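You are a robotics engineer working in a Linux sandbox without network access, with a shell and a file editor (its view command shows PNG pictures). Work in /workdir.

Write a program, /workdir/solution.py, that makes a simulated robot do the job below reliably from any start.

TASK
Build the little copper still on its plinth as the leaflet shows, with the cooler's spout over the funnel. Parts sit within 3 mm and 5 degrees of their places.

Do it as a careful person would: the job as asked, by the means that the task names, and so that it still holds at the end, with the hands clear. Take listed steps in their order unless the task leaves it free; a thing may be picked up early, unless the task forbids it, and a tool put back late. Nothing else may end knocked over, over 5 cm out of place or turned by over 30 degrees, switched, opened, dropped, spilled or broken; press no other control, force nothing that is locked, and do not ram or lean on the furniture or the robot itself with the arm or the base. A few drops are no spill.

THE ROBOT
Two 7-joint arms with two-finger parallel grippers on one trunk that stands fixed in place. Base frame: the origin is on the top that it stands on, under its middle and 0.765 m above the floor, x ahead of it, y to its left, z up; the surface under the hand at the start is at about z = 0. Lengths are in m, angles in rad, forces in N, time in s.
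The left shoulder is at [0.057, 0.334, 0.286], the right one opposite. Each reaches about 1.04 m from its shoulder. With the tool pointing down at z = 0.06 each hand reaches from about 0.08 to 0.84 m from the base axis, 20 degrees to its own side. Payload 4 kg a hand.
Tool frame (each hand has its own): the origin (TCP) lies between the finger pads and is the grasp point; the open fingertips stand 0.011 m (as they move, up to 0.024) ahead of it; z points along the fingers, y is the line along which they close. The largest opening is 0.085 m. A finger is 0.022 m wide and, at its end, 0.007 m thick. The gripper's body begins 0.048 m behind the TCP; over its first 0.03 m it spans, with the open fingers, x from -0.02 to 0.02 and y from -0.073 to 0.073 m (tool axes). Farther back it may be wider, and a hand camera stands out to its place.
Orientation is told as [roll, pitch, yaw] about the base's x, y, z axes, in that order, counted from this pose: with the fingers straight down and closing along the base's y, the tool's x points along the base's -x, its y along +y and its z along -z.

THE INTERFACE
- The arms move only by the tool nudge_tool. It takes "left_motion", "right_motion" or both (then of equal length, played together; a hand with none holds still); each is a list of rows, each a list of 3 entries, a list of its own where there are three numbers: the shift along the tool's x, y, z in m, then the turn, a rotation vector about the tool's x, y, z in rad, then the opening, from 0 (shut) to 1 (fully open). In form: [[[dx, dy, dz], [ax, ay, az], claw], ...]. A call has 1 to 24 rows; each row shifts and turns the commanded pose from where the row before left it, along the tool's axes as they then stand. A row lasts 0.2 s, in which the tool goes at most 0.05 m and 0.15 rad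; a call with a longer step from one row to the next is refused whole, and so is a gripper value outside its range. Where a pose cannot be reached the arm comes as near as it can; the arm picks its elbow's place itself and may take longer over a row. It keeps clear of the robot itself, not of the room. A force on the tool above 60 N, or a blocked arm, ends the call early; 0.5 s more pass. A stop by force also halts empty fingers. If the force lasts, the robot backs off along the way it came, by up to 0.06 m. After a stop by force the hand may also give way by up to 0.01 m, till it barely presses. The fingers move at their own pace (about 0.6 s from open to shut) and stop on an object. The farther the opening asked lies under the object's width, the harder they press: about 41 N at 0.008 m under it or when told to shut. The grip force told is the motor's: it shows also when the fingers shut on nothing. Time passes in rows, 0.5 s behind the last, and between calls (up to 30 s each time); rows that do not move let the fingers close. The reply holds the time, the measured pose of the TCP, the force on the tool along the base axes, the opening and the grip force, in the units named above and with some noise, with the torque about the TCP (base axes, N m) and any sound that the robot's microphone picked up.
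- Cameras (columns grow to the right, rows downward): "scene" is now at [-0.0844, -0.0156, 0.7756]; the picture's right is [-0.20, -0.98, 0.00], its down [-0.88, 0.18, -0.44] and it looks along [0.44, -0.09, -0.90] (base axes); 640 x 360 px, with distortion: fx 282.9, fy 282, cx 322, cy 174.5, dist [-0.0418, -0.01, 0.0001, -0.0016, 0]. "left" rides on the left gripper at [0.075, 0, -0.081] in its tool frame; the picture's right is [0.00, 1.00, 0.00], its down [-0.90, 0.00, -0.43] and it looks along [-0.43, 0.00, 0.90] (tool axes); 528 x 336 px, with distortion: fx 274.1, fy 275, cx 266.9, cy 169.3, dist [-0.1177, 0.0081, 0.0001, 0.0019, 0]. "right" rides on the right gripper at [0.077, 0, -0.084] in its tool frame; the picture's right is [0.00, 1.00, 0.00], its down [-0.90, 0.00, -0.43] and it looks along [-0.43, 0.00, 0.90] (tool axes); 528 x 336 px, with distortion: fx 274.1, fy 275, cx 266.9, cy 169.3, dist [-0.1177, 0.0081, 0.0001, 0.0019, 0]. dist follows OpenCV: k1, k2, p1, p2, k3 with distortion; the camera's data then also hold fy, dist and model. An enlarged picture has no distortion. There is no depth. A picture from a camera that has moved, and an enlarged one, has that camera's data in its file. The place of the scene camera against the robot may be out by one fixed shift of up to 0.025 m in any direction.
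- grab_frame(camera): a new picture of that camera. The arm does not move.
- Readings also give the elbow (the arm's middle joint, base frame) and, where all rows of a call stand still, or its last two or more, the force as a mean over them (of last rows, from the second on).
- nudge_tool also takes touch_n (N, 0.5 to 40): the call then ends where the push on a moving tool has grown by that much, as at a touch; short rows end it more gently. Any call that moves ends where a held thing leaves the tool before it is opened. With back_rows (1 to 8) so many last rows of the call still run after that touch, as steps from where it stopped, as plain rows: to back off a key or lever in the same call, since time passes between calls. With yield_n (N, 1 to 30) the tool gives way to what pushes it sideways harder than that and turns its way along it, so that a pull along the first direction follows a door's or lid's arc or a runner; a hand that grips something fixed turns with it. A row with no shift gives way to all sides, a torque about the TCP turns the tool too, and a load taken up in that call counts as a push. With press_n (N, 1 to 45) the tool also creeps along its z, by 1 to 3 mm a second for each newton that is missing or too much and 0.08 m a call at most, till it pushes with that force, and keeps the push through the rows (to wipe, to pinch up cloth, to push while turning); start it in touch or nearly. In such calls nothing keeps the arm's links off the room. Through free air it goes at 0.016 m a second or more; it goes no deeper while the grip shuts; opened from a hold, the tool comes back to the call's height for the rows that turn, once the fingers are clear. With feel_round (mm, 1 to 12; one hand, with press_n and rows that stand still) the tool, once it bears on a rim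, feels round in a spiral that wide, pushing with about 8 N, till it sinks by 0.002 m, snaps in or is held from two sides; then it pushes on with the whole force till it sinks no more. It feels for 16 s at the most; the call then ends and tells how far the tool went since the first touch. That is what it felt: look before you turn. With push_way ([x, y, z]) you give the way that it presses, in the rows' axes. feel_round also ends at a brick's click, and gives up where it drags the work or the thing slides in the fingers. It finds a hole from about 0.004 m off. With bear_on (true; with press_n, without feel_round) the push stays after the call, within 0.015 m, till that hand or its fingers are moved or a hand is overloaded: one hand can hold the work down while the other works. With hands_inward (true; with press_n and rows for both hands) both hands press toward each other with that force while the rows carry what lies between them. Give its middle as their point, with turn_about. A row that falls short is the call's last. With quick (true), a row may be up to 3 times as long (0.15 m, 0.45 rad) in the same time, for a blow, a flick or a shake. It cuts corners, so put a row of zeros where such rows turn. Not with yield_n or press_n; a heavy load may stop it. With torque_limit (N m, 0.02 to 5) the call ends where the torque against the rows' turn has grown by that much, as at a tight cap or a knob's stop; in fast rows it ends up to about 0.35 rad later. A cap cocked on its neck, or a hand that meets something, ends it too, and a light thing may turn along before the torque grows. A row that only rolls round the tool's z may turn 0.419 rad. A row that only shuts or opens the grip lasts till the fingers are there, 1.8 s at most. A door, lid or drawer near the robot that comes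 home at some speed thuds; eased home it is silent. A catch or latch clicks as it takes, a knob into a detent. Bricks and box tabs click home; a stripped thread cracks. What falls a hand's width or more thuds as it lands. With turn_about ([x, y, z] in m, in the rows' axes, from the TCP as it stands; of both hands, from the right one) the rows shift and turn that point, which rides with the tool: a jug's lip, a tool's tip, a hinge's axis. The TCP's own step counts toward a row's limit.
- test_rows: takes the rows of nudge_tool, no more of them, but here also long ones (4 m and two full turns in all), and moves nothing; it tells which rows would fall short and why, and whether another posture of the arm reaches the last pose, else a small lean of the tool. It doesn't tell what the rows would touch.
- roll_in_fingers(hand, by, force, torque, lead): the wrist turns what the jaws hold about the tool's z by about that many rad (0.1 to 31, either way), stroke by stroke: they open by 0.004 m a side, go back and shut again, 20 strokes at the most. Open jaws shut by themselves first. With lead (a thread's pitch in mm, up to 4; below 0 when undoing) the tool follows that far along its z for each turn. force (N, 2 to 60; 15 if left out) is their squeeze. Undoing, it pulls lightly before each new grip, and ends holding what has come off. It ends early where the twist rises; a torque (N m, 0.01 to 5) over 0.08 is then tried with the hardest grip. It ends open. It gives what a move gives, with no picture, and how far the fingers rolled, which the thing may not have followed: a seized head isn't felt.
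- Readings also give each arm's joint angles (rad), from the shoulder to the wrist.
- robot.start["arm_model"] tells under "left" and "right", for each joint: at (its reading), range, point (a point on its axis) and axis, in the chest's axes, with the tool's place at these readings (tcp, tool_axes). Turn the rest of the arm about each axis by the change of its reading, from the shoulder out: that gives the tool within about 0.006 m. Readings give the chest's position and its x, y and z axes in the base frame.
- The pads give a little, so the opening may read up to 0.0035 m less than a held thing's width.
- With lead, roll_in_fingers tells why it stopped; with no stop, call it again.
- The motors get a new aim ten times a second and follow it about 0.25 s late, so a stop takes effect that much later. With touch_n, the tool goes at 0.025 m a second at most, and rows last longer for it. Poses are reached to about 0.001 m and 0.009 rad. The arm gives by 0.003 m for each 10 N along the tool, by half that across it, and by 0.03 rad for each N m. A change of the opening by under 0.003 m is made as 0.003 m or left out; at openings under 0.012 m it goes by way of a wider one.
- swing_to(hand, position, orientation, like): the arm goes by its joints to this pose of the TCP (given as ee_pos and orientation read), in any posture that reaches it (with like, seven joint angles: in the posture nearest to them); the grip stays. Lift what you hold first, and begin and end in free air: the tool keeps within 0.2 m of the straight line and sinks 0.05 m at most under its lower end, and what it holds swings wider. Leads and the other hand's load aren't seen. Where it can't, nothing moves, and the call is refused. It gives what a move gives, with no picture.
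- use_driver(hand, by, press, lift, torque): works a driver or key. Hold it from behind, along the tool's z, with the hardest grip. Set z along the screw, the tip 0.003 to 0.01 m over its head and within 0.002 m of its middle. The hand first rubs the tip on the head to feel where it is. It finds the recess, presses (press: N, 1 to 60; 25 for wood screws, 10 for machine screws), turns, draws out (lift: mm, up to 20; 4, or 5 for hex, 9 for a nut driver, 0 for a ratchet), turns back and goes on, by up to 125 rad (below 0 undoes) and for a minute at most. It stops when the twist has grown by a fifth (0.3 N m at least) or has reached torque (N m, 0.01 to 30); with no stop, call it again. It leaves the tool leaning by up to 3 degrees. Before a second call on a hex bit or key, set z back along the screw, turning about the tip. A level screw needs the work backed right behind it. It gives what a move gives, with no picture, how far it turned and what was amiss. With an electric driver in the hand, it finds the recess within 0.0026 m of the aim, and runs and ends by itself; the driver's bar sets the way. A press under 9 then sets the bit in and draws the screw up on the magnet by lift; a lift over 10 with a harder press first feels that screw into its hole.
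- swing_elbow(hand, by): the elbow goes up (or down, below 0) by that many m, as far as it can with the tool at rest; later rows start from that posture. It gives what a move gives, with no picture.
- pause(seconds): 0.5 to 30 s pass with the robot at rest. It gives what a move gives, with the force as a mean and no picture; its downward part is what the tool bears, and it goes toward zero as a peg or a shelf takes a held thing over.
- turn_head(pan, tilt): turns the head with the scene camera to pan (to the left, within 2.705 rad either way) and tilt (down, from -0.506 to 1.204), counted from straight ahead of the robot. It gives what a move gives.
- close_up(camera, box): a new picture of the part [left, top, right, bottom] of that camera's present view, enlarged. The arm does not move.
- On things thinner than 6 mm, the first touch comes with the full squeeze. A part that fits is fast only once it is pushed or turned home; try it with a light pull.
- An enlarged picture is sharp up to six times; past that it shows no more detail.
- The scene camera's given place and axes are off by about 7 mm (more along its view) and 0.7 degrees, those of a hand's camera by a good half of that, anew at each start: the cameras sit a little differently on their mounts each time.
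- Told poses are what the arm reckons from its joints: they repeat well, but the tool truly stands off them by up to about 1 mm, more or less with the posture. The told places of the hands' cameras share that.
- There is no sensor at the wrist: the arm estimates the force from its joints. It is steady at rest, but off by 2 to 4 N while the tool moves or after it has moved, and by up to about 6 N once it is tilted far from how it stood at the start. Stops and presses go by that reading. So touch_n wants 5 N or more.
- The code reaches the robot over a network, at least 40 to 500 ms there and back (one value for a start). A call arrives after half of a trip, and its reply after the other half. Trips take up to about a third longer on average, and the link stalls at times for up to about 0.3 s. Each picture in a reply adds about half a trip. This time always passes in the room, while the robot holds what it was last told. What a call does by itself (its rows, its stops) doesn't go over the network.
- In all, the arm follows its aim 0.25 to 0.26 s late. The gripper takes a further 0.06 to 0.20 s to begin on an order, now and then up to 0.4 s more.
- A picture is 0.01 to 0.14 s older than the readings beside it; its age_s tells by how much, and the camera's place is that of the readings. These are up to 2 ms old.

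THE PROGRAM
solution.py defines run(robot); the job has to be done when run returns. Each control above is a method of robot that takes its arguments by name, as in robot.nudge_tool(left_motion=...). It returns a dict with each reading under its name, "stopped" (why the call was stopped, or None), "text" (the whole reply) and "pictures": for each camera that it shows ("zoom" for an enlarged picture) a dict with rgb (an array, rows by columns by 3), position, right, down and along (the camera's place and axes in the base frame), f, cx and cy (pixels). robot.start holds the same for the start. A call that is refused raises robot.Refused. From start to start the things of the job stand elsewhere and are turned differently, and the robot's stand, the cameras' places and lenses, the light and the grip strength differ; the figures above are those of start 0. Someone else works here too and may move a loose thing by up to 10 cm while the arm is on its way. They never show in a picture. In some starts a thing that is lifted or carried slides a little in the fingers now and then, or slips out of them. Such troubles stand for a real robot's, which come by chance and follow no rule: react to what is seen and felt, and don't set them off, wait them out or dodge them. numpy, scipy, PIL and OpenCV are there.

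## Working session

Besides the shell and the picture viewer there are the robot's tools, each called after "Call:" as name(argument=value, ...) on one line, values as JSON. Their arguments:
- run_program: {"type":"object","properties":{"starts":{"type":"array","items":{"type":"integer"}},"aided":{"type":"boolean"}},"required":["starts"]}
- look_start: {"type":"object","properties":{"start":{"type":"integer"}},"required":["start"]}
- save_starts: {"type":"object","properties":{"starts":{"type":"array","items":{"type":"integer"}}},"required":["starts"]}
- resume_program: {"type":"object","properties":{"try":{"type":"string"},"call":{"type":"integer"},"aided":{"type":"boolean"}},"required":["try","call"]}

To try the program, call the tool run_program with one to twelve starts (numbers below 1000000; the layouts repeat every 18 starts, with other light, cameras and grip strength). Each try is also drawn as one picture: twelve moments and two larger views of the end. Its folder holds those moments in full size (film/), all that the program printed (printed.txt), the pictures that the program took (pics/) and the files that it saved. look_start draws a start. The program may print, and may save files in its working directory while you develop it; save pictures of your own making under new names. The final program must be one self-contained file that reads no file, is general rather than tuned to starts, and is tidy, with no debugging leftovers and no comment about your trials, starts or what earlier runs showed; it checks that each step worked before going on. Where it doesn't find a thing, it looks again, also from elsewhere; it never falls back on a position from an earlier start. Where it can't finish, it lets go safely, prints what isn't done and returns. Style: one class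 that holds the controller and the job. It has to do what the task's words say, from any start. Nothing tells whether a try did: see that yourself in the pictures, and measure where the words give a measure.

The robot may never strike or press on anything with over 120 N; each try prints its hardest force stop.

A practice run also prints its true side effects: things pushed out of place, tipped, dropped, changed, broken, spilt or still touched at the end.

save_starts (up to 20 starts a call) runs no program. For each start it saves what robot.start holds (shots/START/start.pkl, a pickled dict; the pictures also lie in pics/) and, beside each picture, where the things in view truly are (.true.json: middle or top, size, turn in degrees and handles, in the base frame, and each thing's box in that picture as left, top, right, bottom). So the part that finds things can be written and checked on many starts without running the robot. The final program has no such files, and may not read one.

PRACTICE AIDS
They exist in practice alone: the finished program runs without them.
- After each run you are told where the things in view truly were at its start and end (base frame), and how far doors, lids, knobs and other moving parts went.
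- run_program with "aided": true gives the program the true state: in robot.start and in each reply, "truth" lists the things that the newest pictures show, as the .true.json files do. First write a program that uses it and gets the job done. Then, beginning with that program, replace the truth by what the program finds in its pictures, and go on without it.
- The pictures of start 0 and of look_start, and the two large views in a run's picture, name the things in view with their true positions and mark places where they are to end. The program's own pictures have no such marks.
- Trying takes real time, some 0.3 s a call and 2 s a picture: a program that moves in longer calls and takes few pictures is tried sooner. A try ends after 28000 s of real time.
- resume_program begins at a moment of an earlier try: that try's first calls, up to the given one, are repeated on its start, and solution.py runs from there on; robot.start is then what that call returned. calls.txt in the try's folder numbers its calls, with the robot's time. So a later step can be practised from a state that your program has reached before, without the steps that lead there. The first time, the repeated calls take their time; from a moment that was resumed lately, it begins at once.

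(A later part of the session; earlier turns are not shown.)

```bash
cd /workdir && cat dev/p2_fit.py && sed -n 175,245p dev/p7_job.py
```

```text
# ------------------------------------------------------------ model fitting
# A view is a picture with its camera's pose (x right, y down, z along), the
# products of its colour gradients, and the things that may hide others in it.

EDGE_CONTRAST = 0.012
POINTS_ALIKE = 8
MAX_ZOOM = 2.2
FLOORS = (0, 8 * MM, 22 * MM)  # the table, a tray's mat, the plinth
MOUNT_SPREAD = [4 * MM, 4 * MM, 8 * MM, 0.007, 0.007, 0.007]
ARM_SPREAD, ARM_OFFSET = [0.4 * MM] * 3 + [0.001] * 3, [0.7 * MM] * 3  # from view to view, and common to an arm's views


def camera_pose(picture):
    axes = Rotation.from_matrix(np.array([picture["right"], picture["down"], picture["along"]]).T)
    return pose_of(picture["position"], axes.as_rotvec())


def zoom_box(lens, camera, points):
    """The box of a camera's picture that holds these points, in the picture's own proportions."""
    size = np.array(lens["rgb"].shape[1::-1])
    local = to_local(camera, points)
    flat = np.clip(local[:, :2] / np.maximum(local[:, 2:], 0.02), -1.2, 1.2)
    square = np.sum(flat ** 2, axis=1, keepdims=True)
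    pixels = lens["f"] * flat * (1 + lens["dist"][0] * square + lens["dist"][1] * square ** 2) + [lens["cx"], lens["cy"]]
    low, high = np.clip(pixels.min(axis=0) - 12, 0, size), np.clip(pixels.max(axis=0) + 12, 0, size)
    half = size / 2 * max(*((high - low) / size), 1 / MAX_ZOOM)
    middle = np.clip((low + high) / 2, half, size - half)
    return np.round(np.r_[middle - half, middle + half]).astype(int).tolist()


def view_of(picture, camera, **more):
    rgb = cv2.GaussianBlur(picture["rgb"].astype(np.float32), (0, 0), 0.7)
    gx, gy = (cv2.Scharr(rgb, cv2.CV_32F, *way) / 32 for way in ((1, 0), (0, 1)))
    light = cv2.GaussianBlur(rgb.mean(axis=2), (0, 0), 5) + 40
    tensor = np.dstack([(a * b).mean(axis=2) for a, b in ((gx, gx), (gx, gy), (gy, gy))]) / light[..., None] ** 2
    more = {"blockers": [], "response": None, **more}
    return Record(rgb=picture["rgb"], tensor=tensor, camera=camera, f=picture["f"],
                  middle=np.array([picture["cx"], picture["cy"]]), size=np.array(rgb.shape[1::-1]), **more)


def project(view, points):
    """Pixels and depths of points in a view."""
    p = to_local(view.camera, points)
    depth = np.maximum(p[..., 2], 1e-3)
    return view.f * p[..., :2] / depth[..., None] + view.middle, depth


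def in_frame(view, pixels, border=3):
    return np.all((pixels > border) & (pixels < view.size - 1 - border), axis=-1)


def expected_edges(view, shape, pose, others=()):
    """The shape's edge points that the view should show, with their tangents."""
    eye = view.camera[:3, 3]
    pixel, depth = project(view, to_world(pose, shape.centre))
    if depth < 0.03 or not in_frame(view, pixel, -view.f * shape.reach / depth):
        return np.zeros((0, 3)), np.zeros((0, 3))
    points, tangents = visible_edges(shape, to_local(pose, eye))
    points, tangents = to_world(pose, points), tangents @ pose[:3, :3].T
    shown = in_frame(view, project(view, points)[0])
    sight = to_world(pose, shape.centre) - eye
    for other, where, depth in [*view.blockers, *((s, p, 0.4 * MM) for s, p in others)]:
        offset = to_world(where, other.centre) - eye
        offset -= sight * min(offset @ sight / (sight @ sight), 1)
        if offset @ offset < (shape.reach + other.reach) ** 2:
            shown[shown] = ~hidden_by(other, where, points[shown], eye, 2.5 * MM, depth)
    return points[shown], tangents[shown]


def edge_evidence(view, points, tangents, reach):
    """Searches the picture across each expected edge, this far either way.

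    Gives the offsets (m) and strengths (0 to 1) of the edges met, how a shift
    of the point moves it across its edge, and the size of a pixel there."""
    pixels, depth = project(view, points)
    along = unit(project(view, points + 1e-4 * tangents)[0] - pixels)
    across = np.c_[-along[:, 1], along[:, 0]]
    scale = depth / view.f
    half = int(reach / np.median(scale)) + 4
    ticks = np.arange(-half, half + 1)
    where = (pixels[:, None] + ticks[:, None] * across[:, None]).astype(np.float32)
    xx, xy, yy = np.moveaxis(cv2.remap(view.tensor, where, None, cv2.INTER_CUBIC), -1, 0)
    nx, ny = across[:, :1], across[:, 1:]
    square = np.maximum(xx * nx * nx + 2 * xy * nx * ny + yy * ny * ny, 0)
    slope = np.sqrt(square)
    left, right = np.roll(slope, 1, axis=1), np.roll(slope, -1, axis=1)
    peak = (slope > left) & (slope >= right) & (square > 0.8 * (xx + yy))
    peak[:, [0, -1]] = False
    sharp = slope - ndimage.grey_opening(slope, size=(1, 9))
    strength = peak * sharp ** 2 / (sharp ** 2 + EDGE_CONTRAST ** 2)
    offset = (ticks + peak * 0.5 * (right - left) / np.maximum(2 * slope - left - right, 1e-9)) * scale[:, None]
    best = np.argsort(-strength, axis=1)[:, :6]
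    slant = -np.sum(across * (pixels - view.middle), axis=1) / view.f
    normal = np.c_[across, slant] @ view.camera[:3, :3].T
    return np.take_along_axis(offset, best, 1), np.take_along_axis(strength, best, 1), normal, scale


def shares(points, eye):
    """Weights for edge points, small where an eye sees them crowded together."""
    seen = unit(points - eye) * np.linalg.norm(points[0] - eye)
    return 1 / cKDTree(seen).query_ball_point(seen, 1 * MM, return_length=True)


def gather_evidence(views, shape, pose, others, reach):
    """The edge evidence of all views, or None if they show too little of the shape."""
    found = []
    for view in views:
        points, tangents = expected_edges(view, shape, pose, others)
        if len(points) > 5:
            found.append((*edge_evidence(view, points, tangents, reach), shares(points, view.camera[:3, 3]), points))
    if not found:
        return None
    offset, strength, normal, scale, share, points = (np.concatenate(x) for x in zip(*found))
    pivot = to_world(pose, shape.centre)
    arm = np.cross(points - pivot, normal)
    if shape.telltale:  # its spin is read from that piece alone
        arm -= np.outer(arm @ pose[:3, 2], pose[:3, 2])
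    return Record(offset=offset, strength=strength, scale=scale, share=share, pivot=pivot, lever=np.c_[normal, arm])


def nearest_edges(evidence, moved, tolerance):
    """For each point, the offset and the weight of the edge that suits it best."""
    spread = np.maximum(tolerance, 0.7 * evidence.scale)[:, None]
    weight = evidence.strength * np.exp(-0.5 * ((evidence.offset - moved[:, None]) / spread) ** 2)
    best = weight.argmax(axis=1)[:, None]
    return np.take_along_axis(evidence.offset, best, 1)[:, 0], weight.max(axis=1)


def search_twist(evidence, spread, reach):
    """The twist that lays most of the expected edges on real ones, by sampling."""
    rng = np.random.default_rng(0)
    use = rng.permutation(len(evidence.scale))[:500]
    ticks = np.linspace(-reach, reach, 81)
    gap = ticks[:, None] - evidence.offset[use, None]
    lever, rows = evidence.lever[use] * 40 / reach, np.arange(len(use)) * 81
    best = np.zeros((1, 6))
    for shrink in (1.0, 0.5, 0.25, 0.12):
        tolerance = np.maximum(0.2 * reach * shrink, 0.7 * evidence.scale[use])[:, None, None]
        field = (evidence.strength[use, None] * np.exp(-0.5 * (gap / tolerance) ** 2)).max(axis=2)
        field[:, [0, -1]] = 0
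        tries = np.vstack([best, rng.choice(best, 800) + rng.normal(size=(800, 6)) * spread * shrink])
        cells = np.clip(tries @ lever.T + 40.5, 0, 80).astype(np.intp)
        best = tries[np.argsort(-field.ravel()[cells + rows].sum(axis=1))[:12]]
    return best[0]


def fit_pose(views, shape, pose, shift, turn, others=(), rounds=2):
    """Fits a pose that is good to about this shift (m) and turn (rad) to the views.

    The result's support is the share of the expected edges that was found."""
    spread = np.r_[np.ones(3) * shift, np.ones(3) * turn]
    prior, done = np.diag(1 / spread ** 2), np.zeros(6)
    for step in range(rounds + 2):
        searching = step < rounds
        scope = spread * 0.4 ** step
        reach = max(searching * (2 * scope[:3].max() + scope[3:].max() * shape.reach), 1.2 * MM)
        evidence = gather_evidence(views, shape, pose, others, reach)
        if evidence is None:
            return Record(pose=pose, support=0.0, count=0, extent=0)
        twist = search_twist(evidence, scope, reach) if searching else np.zeros(6)
        for tolerance in (0.4 * MM, 0.3 * MM, 0.2 * MM, 0.2 * MM):
            offset, weight = nearest_edges(evidence, evidence.lever @ twist, tolerance)
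            weighted = evidence.lever.T * weight / (POINTS_ALIKE * np.maximum(evidence.scale, 0.3 * MM) ** 2)
            information = weighted @ evidence.lever
            twist = np.linalg.solve(information + prior, weighted @ offset - prior @ done)
        pose, done = twisted(pose, twist, evidence.pivot), done + twist
    weight = nearest_edges(evidence, evidence.lever @ twist, 0.3 * MM)[1]
    return Record(pose=pose, support=np.average(weight, weights=evidence.share), count=len(weight),
                  extent=evidence.share.sum(), covariance=np.linalg.inv(information + prior))


def fit_resting(views, shape, pose, shift, turn, others):
    """Fits a loose part. It is taken to rest on the floor that it is close to,
    and to stand upright if that suits the views as well."""
    def on_floor(pose, tilt):
        lowest = to_world(pose, shape.skin)[:, 2].min()
        floor = min(FLOORS, key=lambda z: abs(z - lowest))
        sink = (lowest - floor) * (abs(lowest - floor) < 3.5 * MM)
        sight = views[-1].camera[:3, 3] - to_world(pose, shape.centre)
        pose = shifted(pose, -sink * (sight / sight[2] if len(views) == 1 else UP))
        return fit_pose(views, shape, pose, [1.2 * MM, 1.2 * MM, 0.05 * MM if sink else 1.2 * MM], [tilt, tilt, 0.03], others)

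    fit = on_floor(fit_pose(views, shape, pose, shift, turn, others).pose, 0.02)
    if angle_between(fit.pose[:3, 2], UP) > 35 * DEG:
        return fit
    top = np.r_[shape.centre[:2], 0.8 * shape.high[2]]
    upright = on_floor(pose_of(to_world(fit.pose, top), UP * heading(fit.pose)) @ pose_of(-top), 0.001)
    return upright if upright.support > fit.support - (0.1 if angle_between(pose[:3, 2], UP) < 0.5 * DEG else 0.03) else fit


def fit_held(view, shape, pose):
    """Fits a held part's pose in the tool's frame. One picture says little about
    its distance, so that is mostly kept, unless the part has slid in the fingers."""
    to_tool = np.linalg.inv(view.tool)
    blockers = [(other, to_tool @ where, depth) for other, where, depth in view.fingers]
    view = Record(**{**vars(view), "camera": to_tool @ view.camera, "blockers": blockers})
    fit = fit_pose([view], shape, pose, np.array([1.2, 0.6, 0.8]) * MM, [0.01, 0.025, 0.01])
    slid = fit_pose([view], shape, pose, np.array([4, 1, 6]) * MM, [0.03, 0.15, 0.06], rounds=3)
    rise = (to_world(slid.pose, shape.centre) - to_world(pose, shape.centre)) @ to_tool[:3, 2]
    if slid.support > fit.support + (0.06 if rise < 1 * MM else 0.2):
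        return slid
    centre = to_world(fit.pose, shape.centre)
    sight = unit(centre - view.camera[:3, 3])
    gap = (centre - to_world(pose, shape.centre)) @ sight
    fit.pose = shifted(fit.pose, -sight * np.clip(0.7 * gap, -MM, MM))
    return fit


def calibrate(views, shape, pose):
    """Finds how far each camera sits off its told mount, from the views of a shape
    that stands level on the table. Turns the views' cameras to suit, and gives
    the corrections and the shape's pose."""
    corrections = {view.hand: np.eye(4) for view in views}
    hands = list(corrections)
    prior = np.diag(np.r_[0.02, 0.02, 0.2 * MM, 0.001, 0.001, 0.1, (MOUNT_SPREAD + ARM_OFFSET) * len(hands)] ** -2.0)
    done = np.zeros(len(prior))
    for shift, turn, rounds in ((6 * MM, 0.02, 3), (2 * MM, 0.01, 1)):
        pivot, terms = to_world(pose, shape.centre), []
        for view in views:
            fit = fit_pose([view], shape, pose, shift, turn, rounds=rounds)
            if fit.support > 0.45 and fit.count > 300:
                axes, eye, first = view.camera[:3, :3], view.camera[:3, 3], 6 + 9 * hands.index(view.hand)
                slope = np.eye(6, len(prior))
                slope[:, first:first + 9] = -np.block([[axes, np.cross(axes.T, pivot - eye).T, np.eye(3)], [0 * axes, axes, 0 * axes]])
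                gap = np.r_[to_world(fit.pose, shape.centre) - pivot, turn_between(pose, fit.pose)]
                terms.append((slope, gap, np.linalg.inv(fit.covariance + np.diag(np.square(ARM_SPREAD)))))
        trust = np.ones(len(terms))
        for _ in range(6):
            step = np.linalg.solve(prior + sum(t * a.T @ w @ a for t, (a, b, w) in zip(trust, terms)),
                                   sum(t * a.T @ w @ b for t, (a, b, w) in zip(trust, terms)) - prior @ done)
            trust = [1 / (1 + (a @ step - b) @ w @ (a @ step - b) / 12) for a, b, w in terms]
        pose, done = twisted(pose, step[:6], pivot), done + step
        for hand, (*twist, offset) in zip(hands, step[6:].reshape(-1, 3, 3)):
            corrections[hand] = corrections[hand] @ pose_of(*twist)
            for view in views:
                if view.hand == hand:
                    view.camera = shifted(view.camera @ pose_of(*twist), offset)
    return corrections, pose, sum(trust)
        """Fits the plinth or a seated part, whose height is known."""
        turn = [0.002, 0.002, 0.005] if name == "plinth" else [0.01, 0.01, 0.03]
        return fit_pose(views, SHAPES[name], pose, [shift, shift, 0.05 * MM], turn, self.others(name))

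    def fit_seated(self, views, name, pose):
        """Fits a part in its seat, or askew there if that suits the views clearly better."""
        fit = self.fit_standing(views, name, pose, 1.5 * MM)
        free = fit_pose(views, SHAPES[name], pose, 3 * MM, 0.1, self.others(name), rounds=3)
        return free if free.support > fit.support + 0.08 and not self.sits(name, free.pose) else fit

    def fit_loose(self, views, name):
        return fit_resting(views, SHAPES[name], self.poses[name], 2 * MM, 0.06, self.others(name))

    def find_plinth(self, views):
        return search(views, OUTLINED_PLINTH, turned(range(0, 360, 4)), 0, *PLINTH_REGION, slack=4)[0].pose

    def survey(self):
        """Finds the plinth, sets the hand cameras right on it, and finds all else."""
        views = self.tour("left") + self.tour("right")
        plinth = self.find_plinth(views)
        near = [self.look_from(hand, plinth[:3, 3] + UP * 0.02, *stop) for hand in HANDS[::-1] for stop in PLINTH_LOOKS]
        corrections, plinth, trust = calibrate(views + near, SHAPES["plinth"], plinth)
        if trust < 5:
            raise RuntimeError("the plinth is not seen clearly")
        self.mount = {hand: self.mount[hand] @ corrections[hand] for hand in HANDS}
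        self.poses["plinth"] = plinth
        for name, region in FURNITURE.items():
            guesses = search(views, SHAPES[name], turned(np.arange(-21, 22, 1.5)), SHAPES[name].low[2], *np.array(region))
            fits = [fit_pose(views, SHAPES[name], g.pose, [5 * MM, 5 * MM, 0.05 * MM], [0.001, 0.001, 0.02]) for g in guesses[:3]]
            self.poses[name] = max(fits, key=lambda fit: fit.support).pose
        self.find_missing(views)

    def confirm(self, name, views):
        """Fits a loose part anew in close views and tells whether it is there; if not, it counts as missing."""
        fit = self.fit_loose(views, name)
        if plausibility(views, name, fit, self.others(name)) < (PLAUSIBLE if len(views) > 1 else SEEN - 0.05):
            self.refuted[name].append(self.poses.pop(name))
            return False
        self.poses[name] = fit.pose
        return True

    def study(self, name):
        """Settles from three sides how a loose part lies, and tells whether it is there."""
        views = self.look_round(self.outline(name))
        self.poses[name] = best_nearby(views, name, self.fit_loose(views, name), 0.03, self.others(name)).pose
        return self.confirm(name, views)

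    def pick_out(self, views, names, region, stages=STAGES):
        """Seeks these parts in the views and studies each doubtful find; after a false one it seeks again."""
        for _ in range(3):
            found = identify(views, names, self.poses, self.refuted, region, stages) if names else {}
            self.poses.update({name: find.pose for name, find in found.items()})
            names = [name for name, find in found.items() if find.score < CERTAIN and not self.study(name)]

    def find_missing(self, views):
        """Finds the parts whose place is unknown, looking farther afield if need be."""
        self.pick_out(views, self.missing(), TABLE)
        for side in (1, -1):
            if self.missing():
                views += [self.look_at(np.array([x, side * y, 0.02]), np.array([lean, -0.2 * side, 1]), 0.3)
                          for x, y in FAR_SPOTS for lean in (-0.2, 0.4)]
                self.pick_out(views, self.missing(), WHOLE_TABLE)

    def find_at_seat(self, name):
        """Looks whether a lost part has fallen into its seat, or onto it."""
        seat = seat_of(name, self.poses)
        views = self.look_round(to_world(seat, SHAPES[name].skin))
        fit = self.fit_seated(views, name, seat)
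        if fit.support > CERTAIN and colour_gap(views, name, fit.pose) < 0.5:
            self.poses[name] = fit.pose
        else:
```

```bash
cd /workdir && cat dev/p3_kit.py && cat dev/tail.py && cat dev/logv.py && ls runs
```

```text
# ----------------------------------------------------------------- the kit
# A part's frame has its origin under its middle and z up, as it stands in the
# still. grips lists the cylinders (foot, top, radius) that the pads may hold,
# and slack is how far its height in the fingers may be off.

def turned_part(outline, grips, marks=()):
    return shape_of(lathe(outline, marks=marks), grips=grips)


def coil_shape():
    angle = np.linspace(0, 10 * np.pi, 81)
    helix = np.c_[22 * np.cos(angle), 22 * np.sin(angle), 3.3 + 8.8 * angle / (2 * np.pi)]
    link = [(22, 0, 46.7), (14.2, 9.5, 51.8), (0, 0, 51)]
    socket = lathe([(0, 50), (3.8, 50), (9.6, 59.5), (9.6, 74), (7.5, 74), (5.7, 71), (5.7, 60), (0, 60)])
    return shape_of(socket, tube([*helix, *link[1:]], 2.6), grips=[(60, 74, 9.6), (8, 44, 24.6)],
                    telltale=shape_of(tube(link, 2.4)))


def tub_shape():
    body = lathe([(0, 0), (20, 0), (21.5, 2), (21.5, 7), (29, 7), (29, 67), (26.5, 67), (26.2, 65.5), (26.2, 11), (0, 11)])
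    spout = tube(bezier((0, -29, 21.5), (0, -46, 18), (0, -62, 17), (0, -58, 2)), 2.6)
    return shape_of(body, spout, grips=[(30, 67, 29)], telltale=shape_of(spout))


def pipe_shape():
    low_end = lathe([(0, 0), (3.8, 0), (5, 2), (5, 11), (8.5, 11), (8.5, 18), (5.8, 18), (5.8, 22), (0, 22)], at=(70, 0, 0))
    high_end = lathe([(0, 52), (3.8, 52), (5, 54), (5, 63), (8.5, 63), (8.5, 68.5), (8.1, 68.5), (8.1, 83), (5.1, 83),
                      (3.6, 80.5), (3.6, 69), (0, 69)], at=(-70, 0, 0))
    bow = tube(bezier((70, 0, 16), (68.3, 0, 60.5), (-8.3, 0, 92), (-62, 0, 72.5)), 5.7)
    frames = [pose_of((x * MM, 0, z * MM), (0, slope * DEG, 0)) for x, z, slope in ((-8, 76.3, 99), (62.6, 38.5, -32))]
    return shape_of(low_end, high_end, bow, grips=[(-11, 11, 5.7), (-7, 7, 5.7)], grip_frames=frames, slack=6 * MM)


def plinth_shape(outlined):
    rings = [lathe([(r, 0), (r + 4.5, 0), (r + 4.5, 4), (r + 3.45, 6.3), (r + 0.9, 6.3), (r, 4.5)], at=(x, y, 22))
             for r, x, y in ((20.5, -65, 21), (18.5, 75, 21), (18.5, 75, -37))]
    return shape_of(*rings, block((-130, -70, 0), (130, 70, 22), 1.5 if outlined else 10, shows_edges=outlined))


def tray_shape(*bushes):
    """A tray with its mat and its bushes (x, y, bore, radius, height)."""
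    return shape_of(block((-140, -110, -20), (140, 110, 7.9), 6), block((-132, -102, 0), (132, 102, 8), 6),
                    *[lathe([(bore, 0), (radius, 0), (radius, height), (bore + 1.5, height), (bore, height - 2)], at=(x, y, 8))
                      for x, y, bore, radius, height in bushes])


SHAPES = {
    "lamp": turned_part([(0, 0), (18.5, 0), (20, 2), (20, 18), (16, 22), (9, 22), (7.5, 19.7), (7.5, 11.5), (0, 11.5)],
                        [(7, 18, 20)]),
    "flask": turned_part([(0, 0), (16.5, 0), (18, 2), (18, 30), (9.5, 37.5), (9.5, 50), (7.5, 50), (5.5, 47), (5.5, 37.5),
                          (0, 37.5)], [(12, 30, 18), (38, 50, 9.5)]),
    "wick": turned_part([(0, 0), (5.5, 0), (7, 2), (7, 10), (12, 10), (12, 19), (3, 21), (3, 28), (2, 29), (0, 29)],
                        [(10, 19, 12)]),
    "funnel": turned_part([(0, 0), (4, 0), (5, 2), (5, 12), (9, 12), (16, 20), (16, 29), (14.4, 29), (14.4, 23), (12.5, 20),
                           (0, 14)], [(20, 29, 16), (2, 12, 5)]),
    "stove": turned_part([(26.5, 0), (29, 0), (29, 53), (26.5, 53), (25.5, 51.5), (25.5, 1.5)], [(20, 53, 29)]),
    "pedestal": turned_part([(0, 0), (16.5, 0), (18, 2), (18, 12), (11, 17), (11, 60), (26, 68), (26, 73), (26, 80), (23, 80),
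                             (22, 78.5), (22, 72.5), (0, 72.5)], [(68, 80, 26), (20, 58, 11)], marks=[7]),
    "boiler": turned_part([(0, 0), (23.5, 0), (25, 2), (25, 7), (33, 7), (41.5, 17), (45, 27), (45.6, 30), (45, 33), (42, 44),
                           (36.5, 50), (29, 57.5), (23, 57.5), (23, 73), (21.6, 75), (19.7, 75), (19.7, 55), (30, 45),
                           (0, 45)], [(58, 73, 23), (0.5, 7, 25)]),
    "tub": tub_shape(),
    "seal": turned_part([(24.5, 0), (28, 0), (28, 9), (24.5, 9), (23.5, 7.5), (23.5, 1.5)], [(0, 9, 28)]),
    "coil": coil_shape(),
    "column": turned_part([(24.5, 0), (27, 0), (27, 46), (24.5, 46), (23.5, 44.5), (23.5, 1.5)], [(16, 46, 27)]),
    "basket": turned_part([(0, 0), (21, 0), (22.5, 2.3), (22.5, 24.8), (21, 24.8), (21, 24.4), (6, 24.4), (6, 49), (4, 51),
                           (0, 51)], [(36, 49, 6), (3, 24, 22.5)]),
    "head": turned_part([(19.3, 0), (21.7, 0), (23, 2), (23, 7), (26, 7), (29, 12), (29, 21), (28.5, 25), (23, 33.5),
                         (14.5, 40.5), (9.6, 46), (9.6, 59), (7.7, 59), (5.7, 56), (5.7, 45), (25, 24), (19.3, 7)],
                        [(46, 59, 9.6), (12, 22, 29)], marks=[10]),
    "pipe": pipe_shape(),
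    "thermometer": turned_part([(0, 0), (2, 0), (3, 2), (3, 13), (12, 13), (13, 14), (13, 23), (0, 23)], [(14, 23, 13), (2, 13, 3)]),
    "plinth": plinth_shape(outlined=False),
    "boiler tray": tray_shape((-110, -4, 7.5, 12, 10), (-35, -2, 3.5, 8, 13)),
    "cooler tray": tray_shape((-110, 6, 5.5, 10, 12), (115, 70, 5.5, 10, 63), (115, -70, 5.5, 10, 11)),
    "leaflet": shape_of(placed(block((0, -210, -4), (302, 210, 0), 10), pose_of((0, 0, 4.5 * MM), (0, -60 * DEG, 0))),
                        block((5, -210, 0), (190, 210, 4), 30, shows_edges=False)),
}
COLOURS = {
    "lamp": (140, 97, 58), "flask": (90, 90, 138), "wick": (180, 168, 166), "funnel": (192, 170, 158),
    "stove": (62, 52, 50), "pedestal": (126, 79, 55), "boiler": (152, 71, 43), "tub": (125, 46, 26),
    "seal": (190, 180, 173), "coil": (113, 94, 83), "column": (88, 45, 33), "basket": (118, 100, 133),
    "head": (139, 67, 46), "pipe": (144, 86, 51), "thermometer": (172, 162, 160),
}
OUTLINED_PLINTH = plinth_shape(outlined=True)
PLINTH_REGION = np.array([0.15, -0.25]), np.array([0.45, 0.25])
REVERSIBLE = ("stove", "seal", "column")
FLAT_ENDED = ("lamp", "flask", "tub", *REVERSIBLE)
RESTING_TILTS = {  # degrees at which a part can be left on the table; from some it then sinks onto its side or face
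    **dict.fromkeys(COLOURS, (0, 90, 180)), "wick": (0, 58, 90, 135), "funnel": (59, 90, 110), "pedestal": (0, 83, 180),
    "boiler": (0, 123), "seal": (0, 45), "basket": (0, 90, 124), "head": (0, 119, 180), "pipe": (90, -90),
    "thermometer": (52, 90, 102),
}
PIPE_STAND = pose_of((115 * MM, 0, 8 * MM), UP * -90 * DEG)  # in the bushes of the cooler tray
FURNITURE = {  # where to look for its centre
    "boiler tray": ((0.2, 0.08), (0.42, 0.46)),
    "cooler tray": ((0.2, -0.46), (0.42, -0.08)),
    "leaflet": ((0.46, -0.22), (0.7, 0.22)),
}

# The parts in the leaflet's order: how far each slides in, then the things that
# take it, each with a point of its own and the point of the part that meets it.
FOOT = (0, 0, 0)
SEATS = {
    "lamp": (7, ("plinth", (-65, 21, 22), FOOT)),
    "flask": (7, ("plinth", (75, -37, 22), FOOT)),
    "wick": (10, ("lamp", (0, 0, 22), (0, 0, 10))),
    "funnel": (12, ("flask", (0, 0, 50), (0, 0, 12))),
    "stove": (41, ("plinth", (-65, 21, 22), FOOT)),
    "pedestal": (7, ("plinth", (75, 21, 22), FOOT)),
    "boiler": (7, ("stove", (0, 0, 53), (0, 0, 7))),
    "tub": (7, ("pedestal", (0, 0, 80), (0, 0, 7))),
    "seal": (18, ("boiler", (0, 0, 57.5), FOOT)),
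    "coil": (57, ("tub", (0, 0, 11), FOOT)),
    "column": (9, ("boiler", (0, 0, 66.5), FOOT)),
    "basket": (38, ("column", (0, 0, 8.5), FOOT)),
    "head": (7, ("column", (0, 0, 46), (0, 0, 7))),
    "pipe": (11, ("head", (0, 0, 59), (-70, 0, 63)), ("coil", (0, 0, 74), (70, 0, 11))),
    "thermometer": (13, ("pipe", (-70, 0, 83), (0, 0, 13))),
}


# ======================= dev tail (logging only) =======================
import pickle, time, traceback
np.set_printoptions(precision=2, suppress=True, linewidth=200)
NAMES=dict(zip("lamp wick stove boiler seal column basket head flask funnel pedestal tub coil pipe thermometer plinth".split(),"spirit lamp,wick holder,still stove,still boiler,still seal ring,still column,lavender basket,still head,lavender water flask,tiny enamel funnel,cooler pedestal,little cooler tub,cooling coil,swan neck pipe,still thermometer,copper still plinth".split(',')))
LOG=[]; PICS=[]; TRUTH={}; B=[None]; T0=time.time()
def note(*a):
    LOG.append('%6.1f c%d '%(B[0].reading['time'],CALLS[0])+' '.join(str(x) for x in a))
def brief(*a):
    note(*a); print(*a)
def _wrap(name,after,before=None):
    f=getattr(StillBuilder,name)
    def g(self,*a,**k):
        ctx=before(self,*a,**k) if before else None
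        r=f(self,*a,**k); after(self,r,ctx,*a,**k); return r
    setattr(StillBuilder,name,g)
def _truth(reply):
    for t in reply.get('truth') or []:
        for k,v in NAMES.items():
            if v==t['name']: TRUTH[k]=t
class Spy:
    def __init__(self,robot): self._r=robot
    def __getattr__(self,n):
        f=getattr(self._r,n)
        if n in('start','Refused'): return f
        def g(*a,**k):
            b=B[0]
            if n=='nudge_tool' and b and b.held and b.held.name in DROP and b.held.hand+'_motion' in k:
                key=b.held.hand+'_motion'; rows=k[key]; DROP[b.held.name]-=len(rows)
                if DROP[b.held.name]<0:
                    r0=len(rows)+DROP.pop(b.held.name); claw=rows[0][2]; wide=min(1,(b.held.width+0.006)/MAX_OPENING); still=[[0,0,0],[0,0,0]]
                    k[key]=rows[:r0]+[still+[wide]]*3+[still+[claw]]*2; r=f(*a,**k); CALLS[0]+=1
                    note('INJECT',b.held.name,'z %.0f'%(r[b.held.hand+'_ee_pos'][2]*1000)); return r
            r=f(*a,**k); CALLS[0]+=1; _truth(r); return r
        return g
DROP={}; DROP_SHARE=0; DROP_ALWAYS=[]
CALLS=[0]
def _terr(name,P):
    t=TRUTH.get(name)
    return '' if not t else 'truth d %s tilt %s yaw %s'%((to_world(P,SHAPES[name].centre)-t['centre'])*1000,t.get('tilt'),t.get('yaw'))
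def _d(name,A,C):
    c=SHAPES[name].centre; return '%s %s'%((to_world(C,c)-to_world(A,c))*1000,turn_between(A,C)/DEG)
def _move(self,r,ctx,hand,path,step=0,**o):
    T=self.tool(hand); R=self.reading
    note('  move',hand[0],len(path),'touch' if o else '','ok' if r else 'SHORT %s'%str(R['stopped'])[:75],'z %.1f'%(T[2,3]*1000),'err',(T[:3,3]-path[-1][:3,3])*1000,turn_between(path[-1],T)*1000,'F',np.array(R[hand+'_ft_force']),'w %.1f/%.0f'%(R[hand+'_width']*1000,R[hand+'_grip_force']),'q',np.round(R[hand+'_joint angles'],1).tolist())
_wrap('move',_move)
def _look(self,v,ctx,hand,points=None,box=None):
    v.index=len(PICS)
    PICS.append(dict(jpg=cv2.imencode('.png',v.rgb)[1],f=v.f,middle=v.middle,camera=v.camera,tool=v.tool,hand=hand,width=self.reading[hand+'_width'],poses=dict(self.poses),built=list(self.built),held=self.held and dict(vars(self.held)),truth=dict(TRUTH),time=self.reading['time']))
    note('  look',hand[0],'#%d'%v.index,'f %.0f'%v.f)
_wrap('look',_look)
_wrap('fit_loose',lambda self,r,ctx,views,name:note(' loose',name,'sup %.2f n %d'%(r.support,r.count),_d(name,self.poses[name],r.pose),'tilt %.1f'%(angle_between(r.pose[:3,2],UP)/DEG),_terr(name,r.pose)))
_wrap('confirm',lambda self,r,ctx,name,views:len(views)>1 and note(' STUDY',name,r,'pl %.2f'%LASTPL[0],(self.poses[name] if r else self.refuted[name][-1])[:3,3]*1000))
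_wrap('fit_seated',lambda self,r,ctx,views,name,pose:note(' seated',name,len(views),'sup %.2f n %d'%(r.support,r.count),_d(name,pose,r.pose),self.sits(name,r.pose),_terr(name,r.pose)))
LASTPL=[0]; _plaus=plausibility
def plausibility(*a):
    LASTPL[0]=_plaus(*a); return LASTPL[0]
_wrap('fit_standing',lambda self,r,ctx,views,name,pose,shift:note(' standing',name,'sup %.2f n %d'%(r.support,r.count),_d(name,pose,r.pose),_terr(name,r.pose)))
_wrap('find_yaw',lambda self,r,ctx,name:note(' yaw',name,_d(name,ctx,self.poses[name]),'%.1f'%(heading(self.poses[name])/DEG),_terr(name,self.poses[name])),lambda self,name:self.poses[name])
_wrap('lower',lambda self,r,ctx,hand,place,rise,aside=np.zeros(3):note(' LOWER',self.held.name,'aside',aside[:2]*1000,'above %.1f'%((self.tool(hand)-place)[2,3]*1000),'lateral',(self.tool(hand)-place)[:2,3]*1000,'F',np.array(self.reading[hand+'_ft_force']),_terr(self.held.name,self.tool(hand)@self.held.pose)))
_wrap('approach',lambda *a:None,lambda self,p:note('PLAN',p.name,p.hand,'cost %.1f w %.0f open %.0f lean %.0f>%.0f'%(p.cost,p.width*1000,p.opening*1000,angle_between((self.poses[p.name]@p.grip)[:3,2],-UP)/DEG,angle_between((p.goal@p.grip)[:3,2],-UP)/DEG),'goal',p.goal[:3,3]*1000,'real %.0f'%(time.time()-T0)))
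def _unmoved(self,views,names,occasion):
    out=[]
    for name in names:
        fit=fit_pose(views,SHAPES[name],self.poses[name],1.5*MM,0.02,self.others(name),rounds=1)
        if fit.count: out.append('%s %.2f/%d'%(name,fit.support,fit.count))
    note(' unmoved',', '.join(out))
_wrap('check_unmoved',lambda *a:None,_unmoved)
_fit_held=fit_held
def fit_held(view,shape,pose):
    r=_fit_held(view,shape,pose); n=B[0].held.name; note(' held',n,'sup %.2f n %d'%(r.support,r.count),_d(n,pose,r.pose),_terr(n,view.tool@r.pose)); return r
_identify=identify
def identify(views,names,*a):
    r=_identify(views,names,*a); note('IDENT',len(names),'->',{n:(np.round(p.pose[:3,3],3).tolist(),round(float(p.score),2)) for n,p in r.items()},'real %.0f'%(time.time()-T0)); return r
_calibrate=calibrate
def calibrate(*a):
    r=_calibrate(*a); note('CAL trust %.1f'%r[2],r[1][:3,3]*1000,heading(r[1])/DEG,[(c[:3,3]*1000,turn_between(np.eye(4),c)*1000) for c in r[0].values()]); return r
_print=print
def print(*a):
    _print('%.0f'%B[0].reading['time'],*a); note('PRINT',*a)
def run(robot):
    rng=np.random.default_rng(int(robot.start['pictures']['scene']['rgb'].sum()))
    DROP.update({n:int(rng.integers(3,15)) for n in SEATS if rng.random()<DROP_SHARE or n in DROP_ALWAYS})
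    B[0]=b=StillBuilder(Spy(robot))
    try: b.build()
    except Exception: note(traceback.format_exc()); _print(traceback.format_exc()[-400:])
    _print('built',len(b.built),'sim %.0f real %.0f'%(b.reading['time'],time.time()-T0))
    open('log.txt','w').write('\n'.join(LOG)+'\n'); pickle.dump(dict(pics=PICS,mount=b.mount,told=b.told_mount,poses=b.poses),open('log.pkl','wb'))
import pickle,sys,os
sys.path.insert(0,os.path.dirname(os.path.abspath(__file__)))
from core import *
def load(run): return pickle.load(open(f'/workdir/runs/{run}/log.pkl','rb'))
def view(p):
    rgb=cv2.imdecode(p['jpg'],1)
    width=round(max(p['width'],0),3)
    fingers=[(f,p['tool'],-1.0*MM) for f in hand_shape(width).fingers]
    ld=[(SHAPES[p['held']['name']],p['tool']@p['held']['pose'],-2*MM)] if p['held'] and p['held']['hand']==p['hand'] else []
    return view_of(dict(rgb=rgb,f=p['f'],cx=p['middle'][0],cy=p['middle'][1]),p['camera'],hand=p['hand'],tool=p['tool'],fingers=fingers,blockers=fingers+ld)
def others_of(poses,name): return [(SHAPES[k],v) for k,v in poses.items() if k!=name]
def sheet(ims,cols,path):
    h=max(i.shape[0] for i in ims); w=max(i.shape[1] for i in ims); rows=-(-len(ims)//cols)
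    out=np.zeros((rows*h,cols*w,3),np.uint8)
    for k,i in enumerate(ims): out[k//cols*h:k//cols*h+i.shape[0],k%cols*w:k%cols*w+i.shape[1]]=i
    cv2.imwrite(path,out)
def crop(im,v,pts,scale,pad=15):
    px=project(v,pts)[0]; lo=np.clip(px.min(0)-pad,0,v.size)*scale; hi=np.clip(px.max(0)+pad,0,v.size)*scale
    return im[int(lo[1]):int(hi[1]),int(lo[0]):int(hi[0])]
002_start5
003_start0
004_start14
005_start10
006_start1
007_start0
008_start2
008_start3
009_start11
009_start12
009_start13
009_start14
009_start15
009_start4
009_start5
009_start7
009_start8
009_start9
010_start0
010_start10
011_start0
012_start0
012_start10
013_start0
013_start10
014_start1
014_start11
014_start12
014_start2
014_start3
014_start5
015_start5
016_start5
017_start5
018_start11
018_start12
018_start3
018_start4
018_start5
018_start9
019_start12
019_start13
019_start14
019_start15
019_start16
019_start17
019_start3
019_start5
019_start6
019_start7
019_start8
020_start12
020_start14
020_start15
020_start5
020_start7
020_start8
021_start0
021_start1
021_start11
021_start12
021_start2
021_start8
022_start0
022_start1
022_start12
022_start14
022_start3
022_start9
023_start18
023_start19
023_start20
023_start21
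023_start22
023_start23
024_start24
024_start26
024_start27
024_start29
024_start30
024_start41
```

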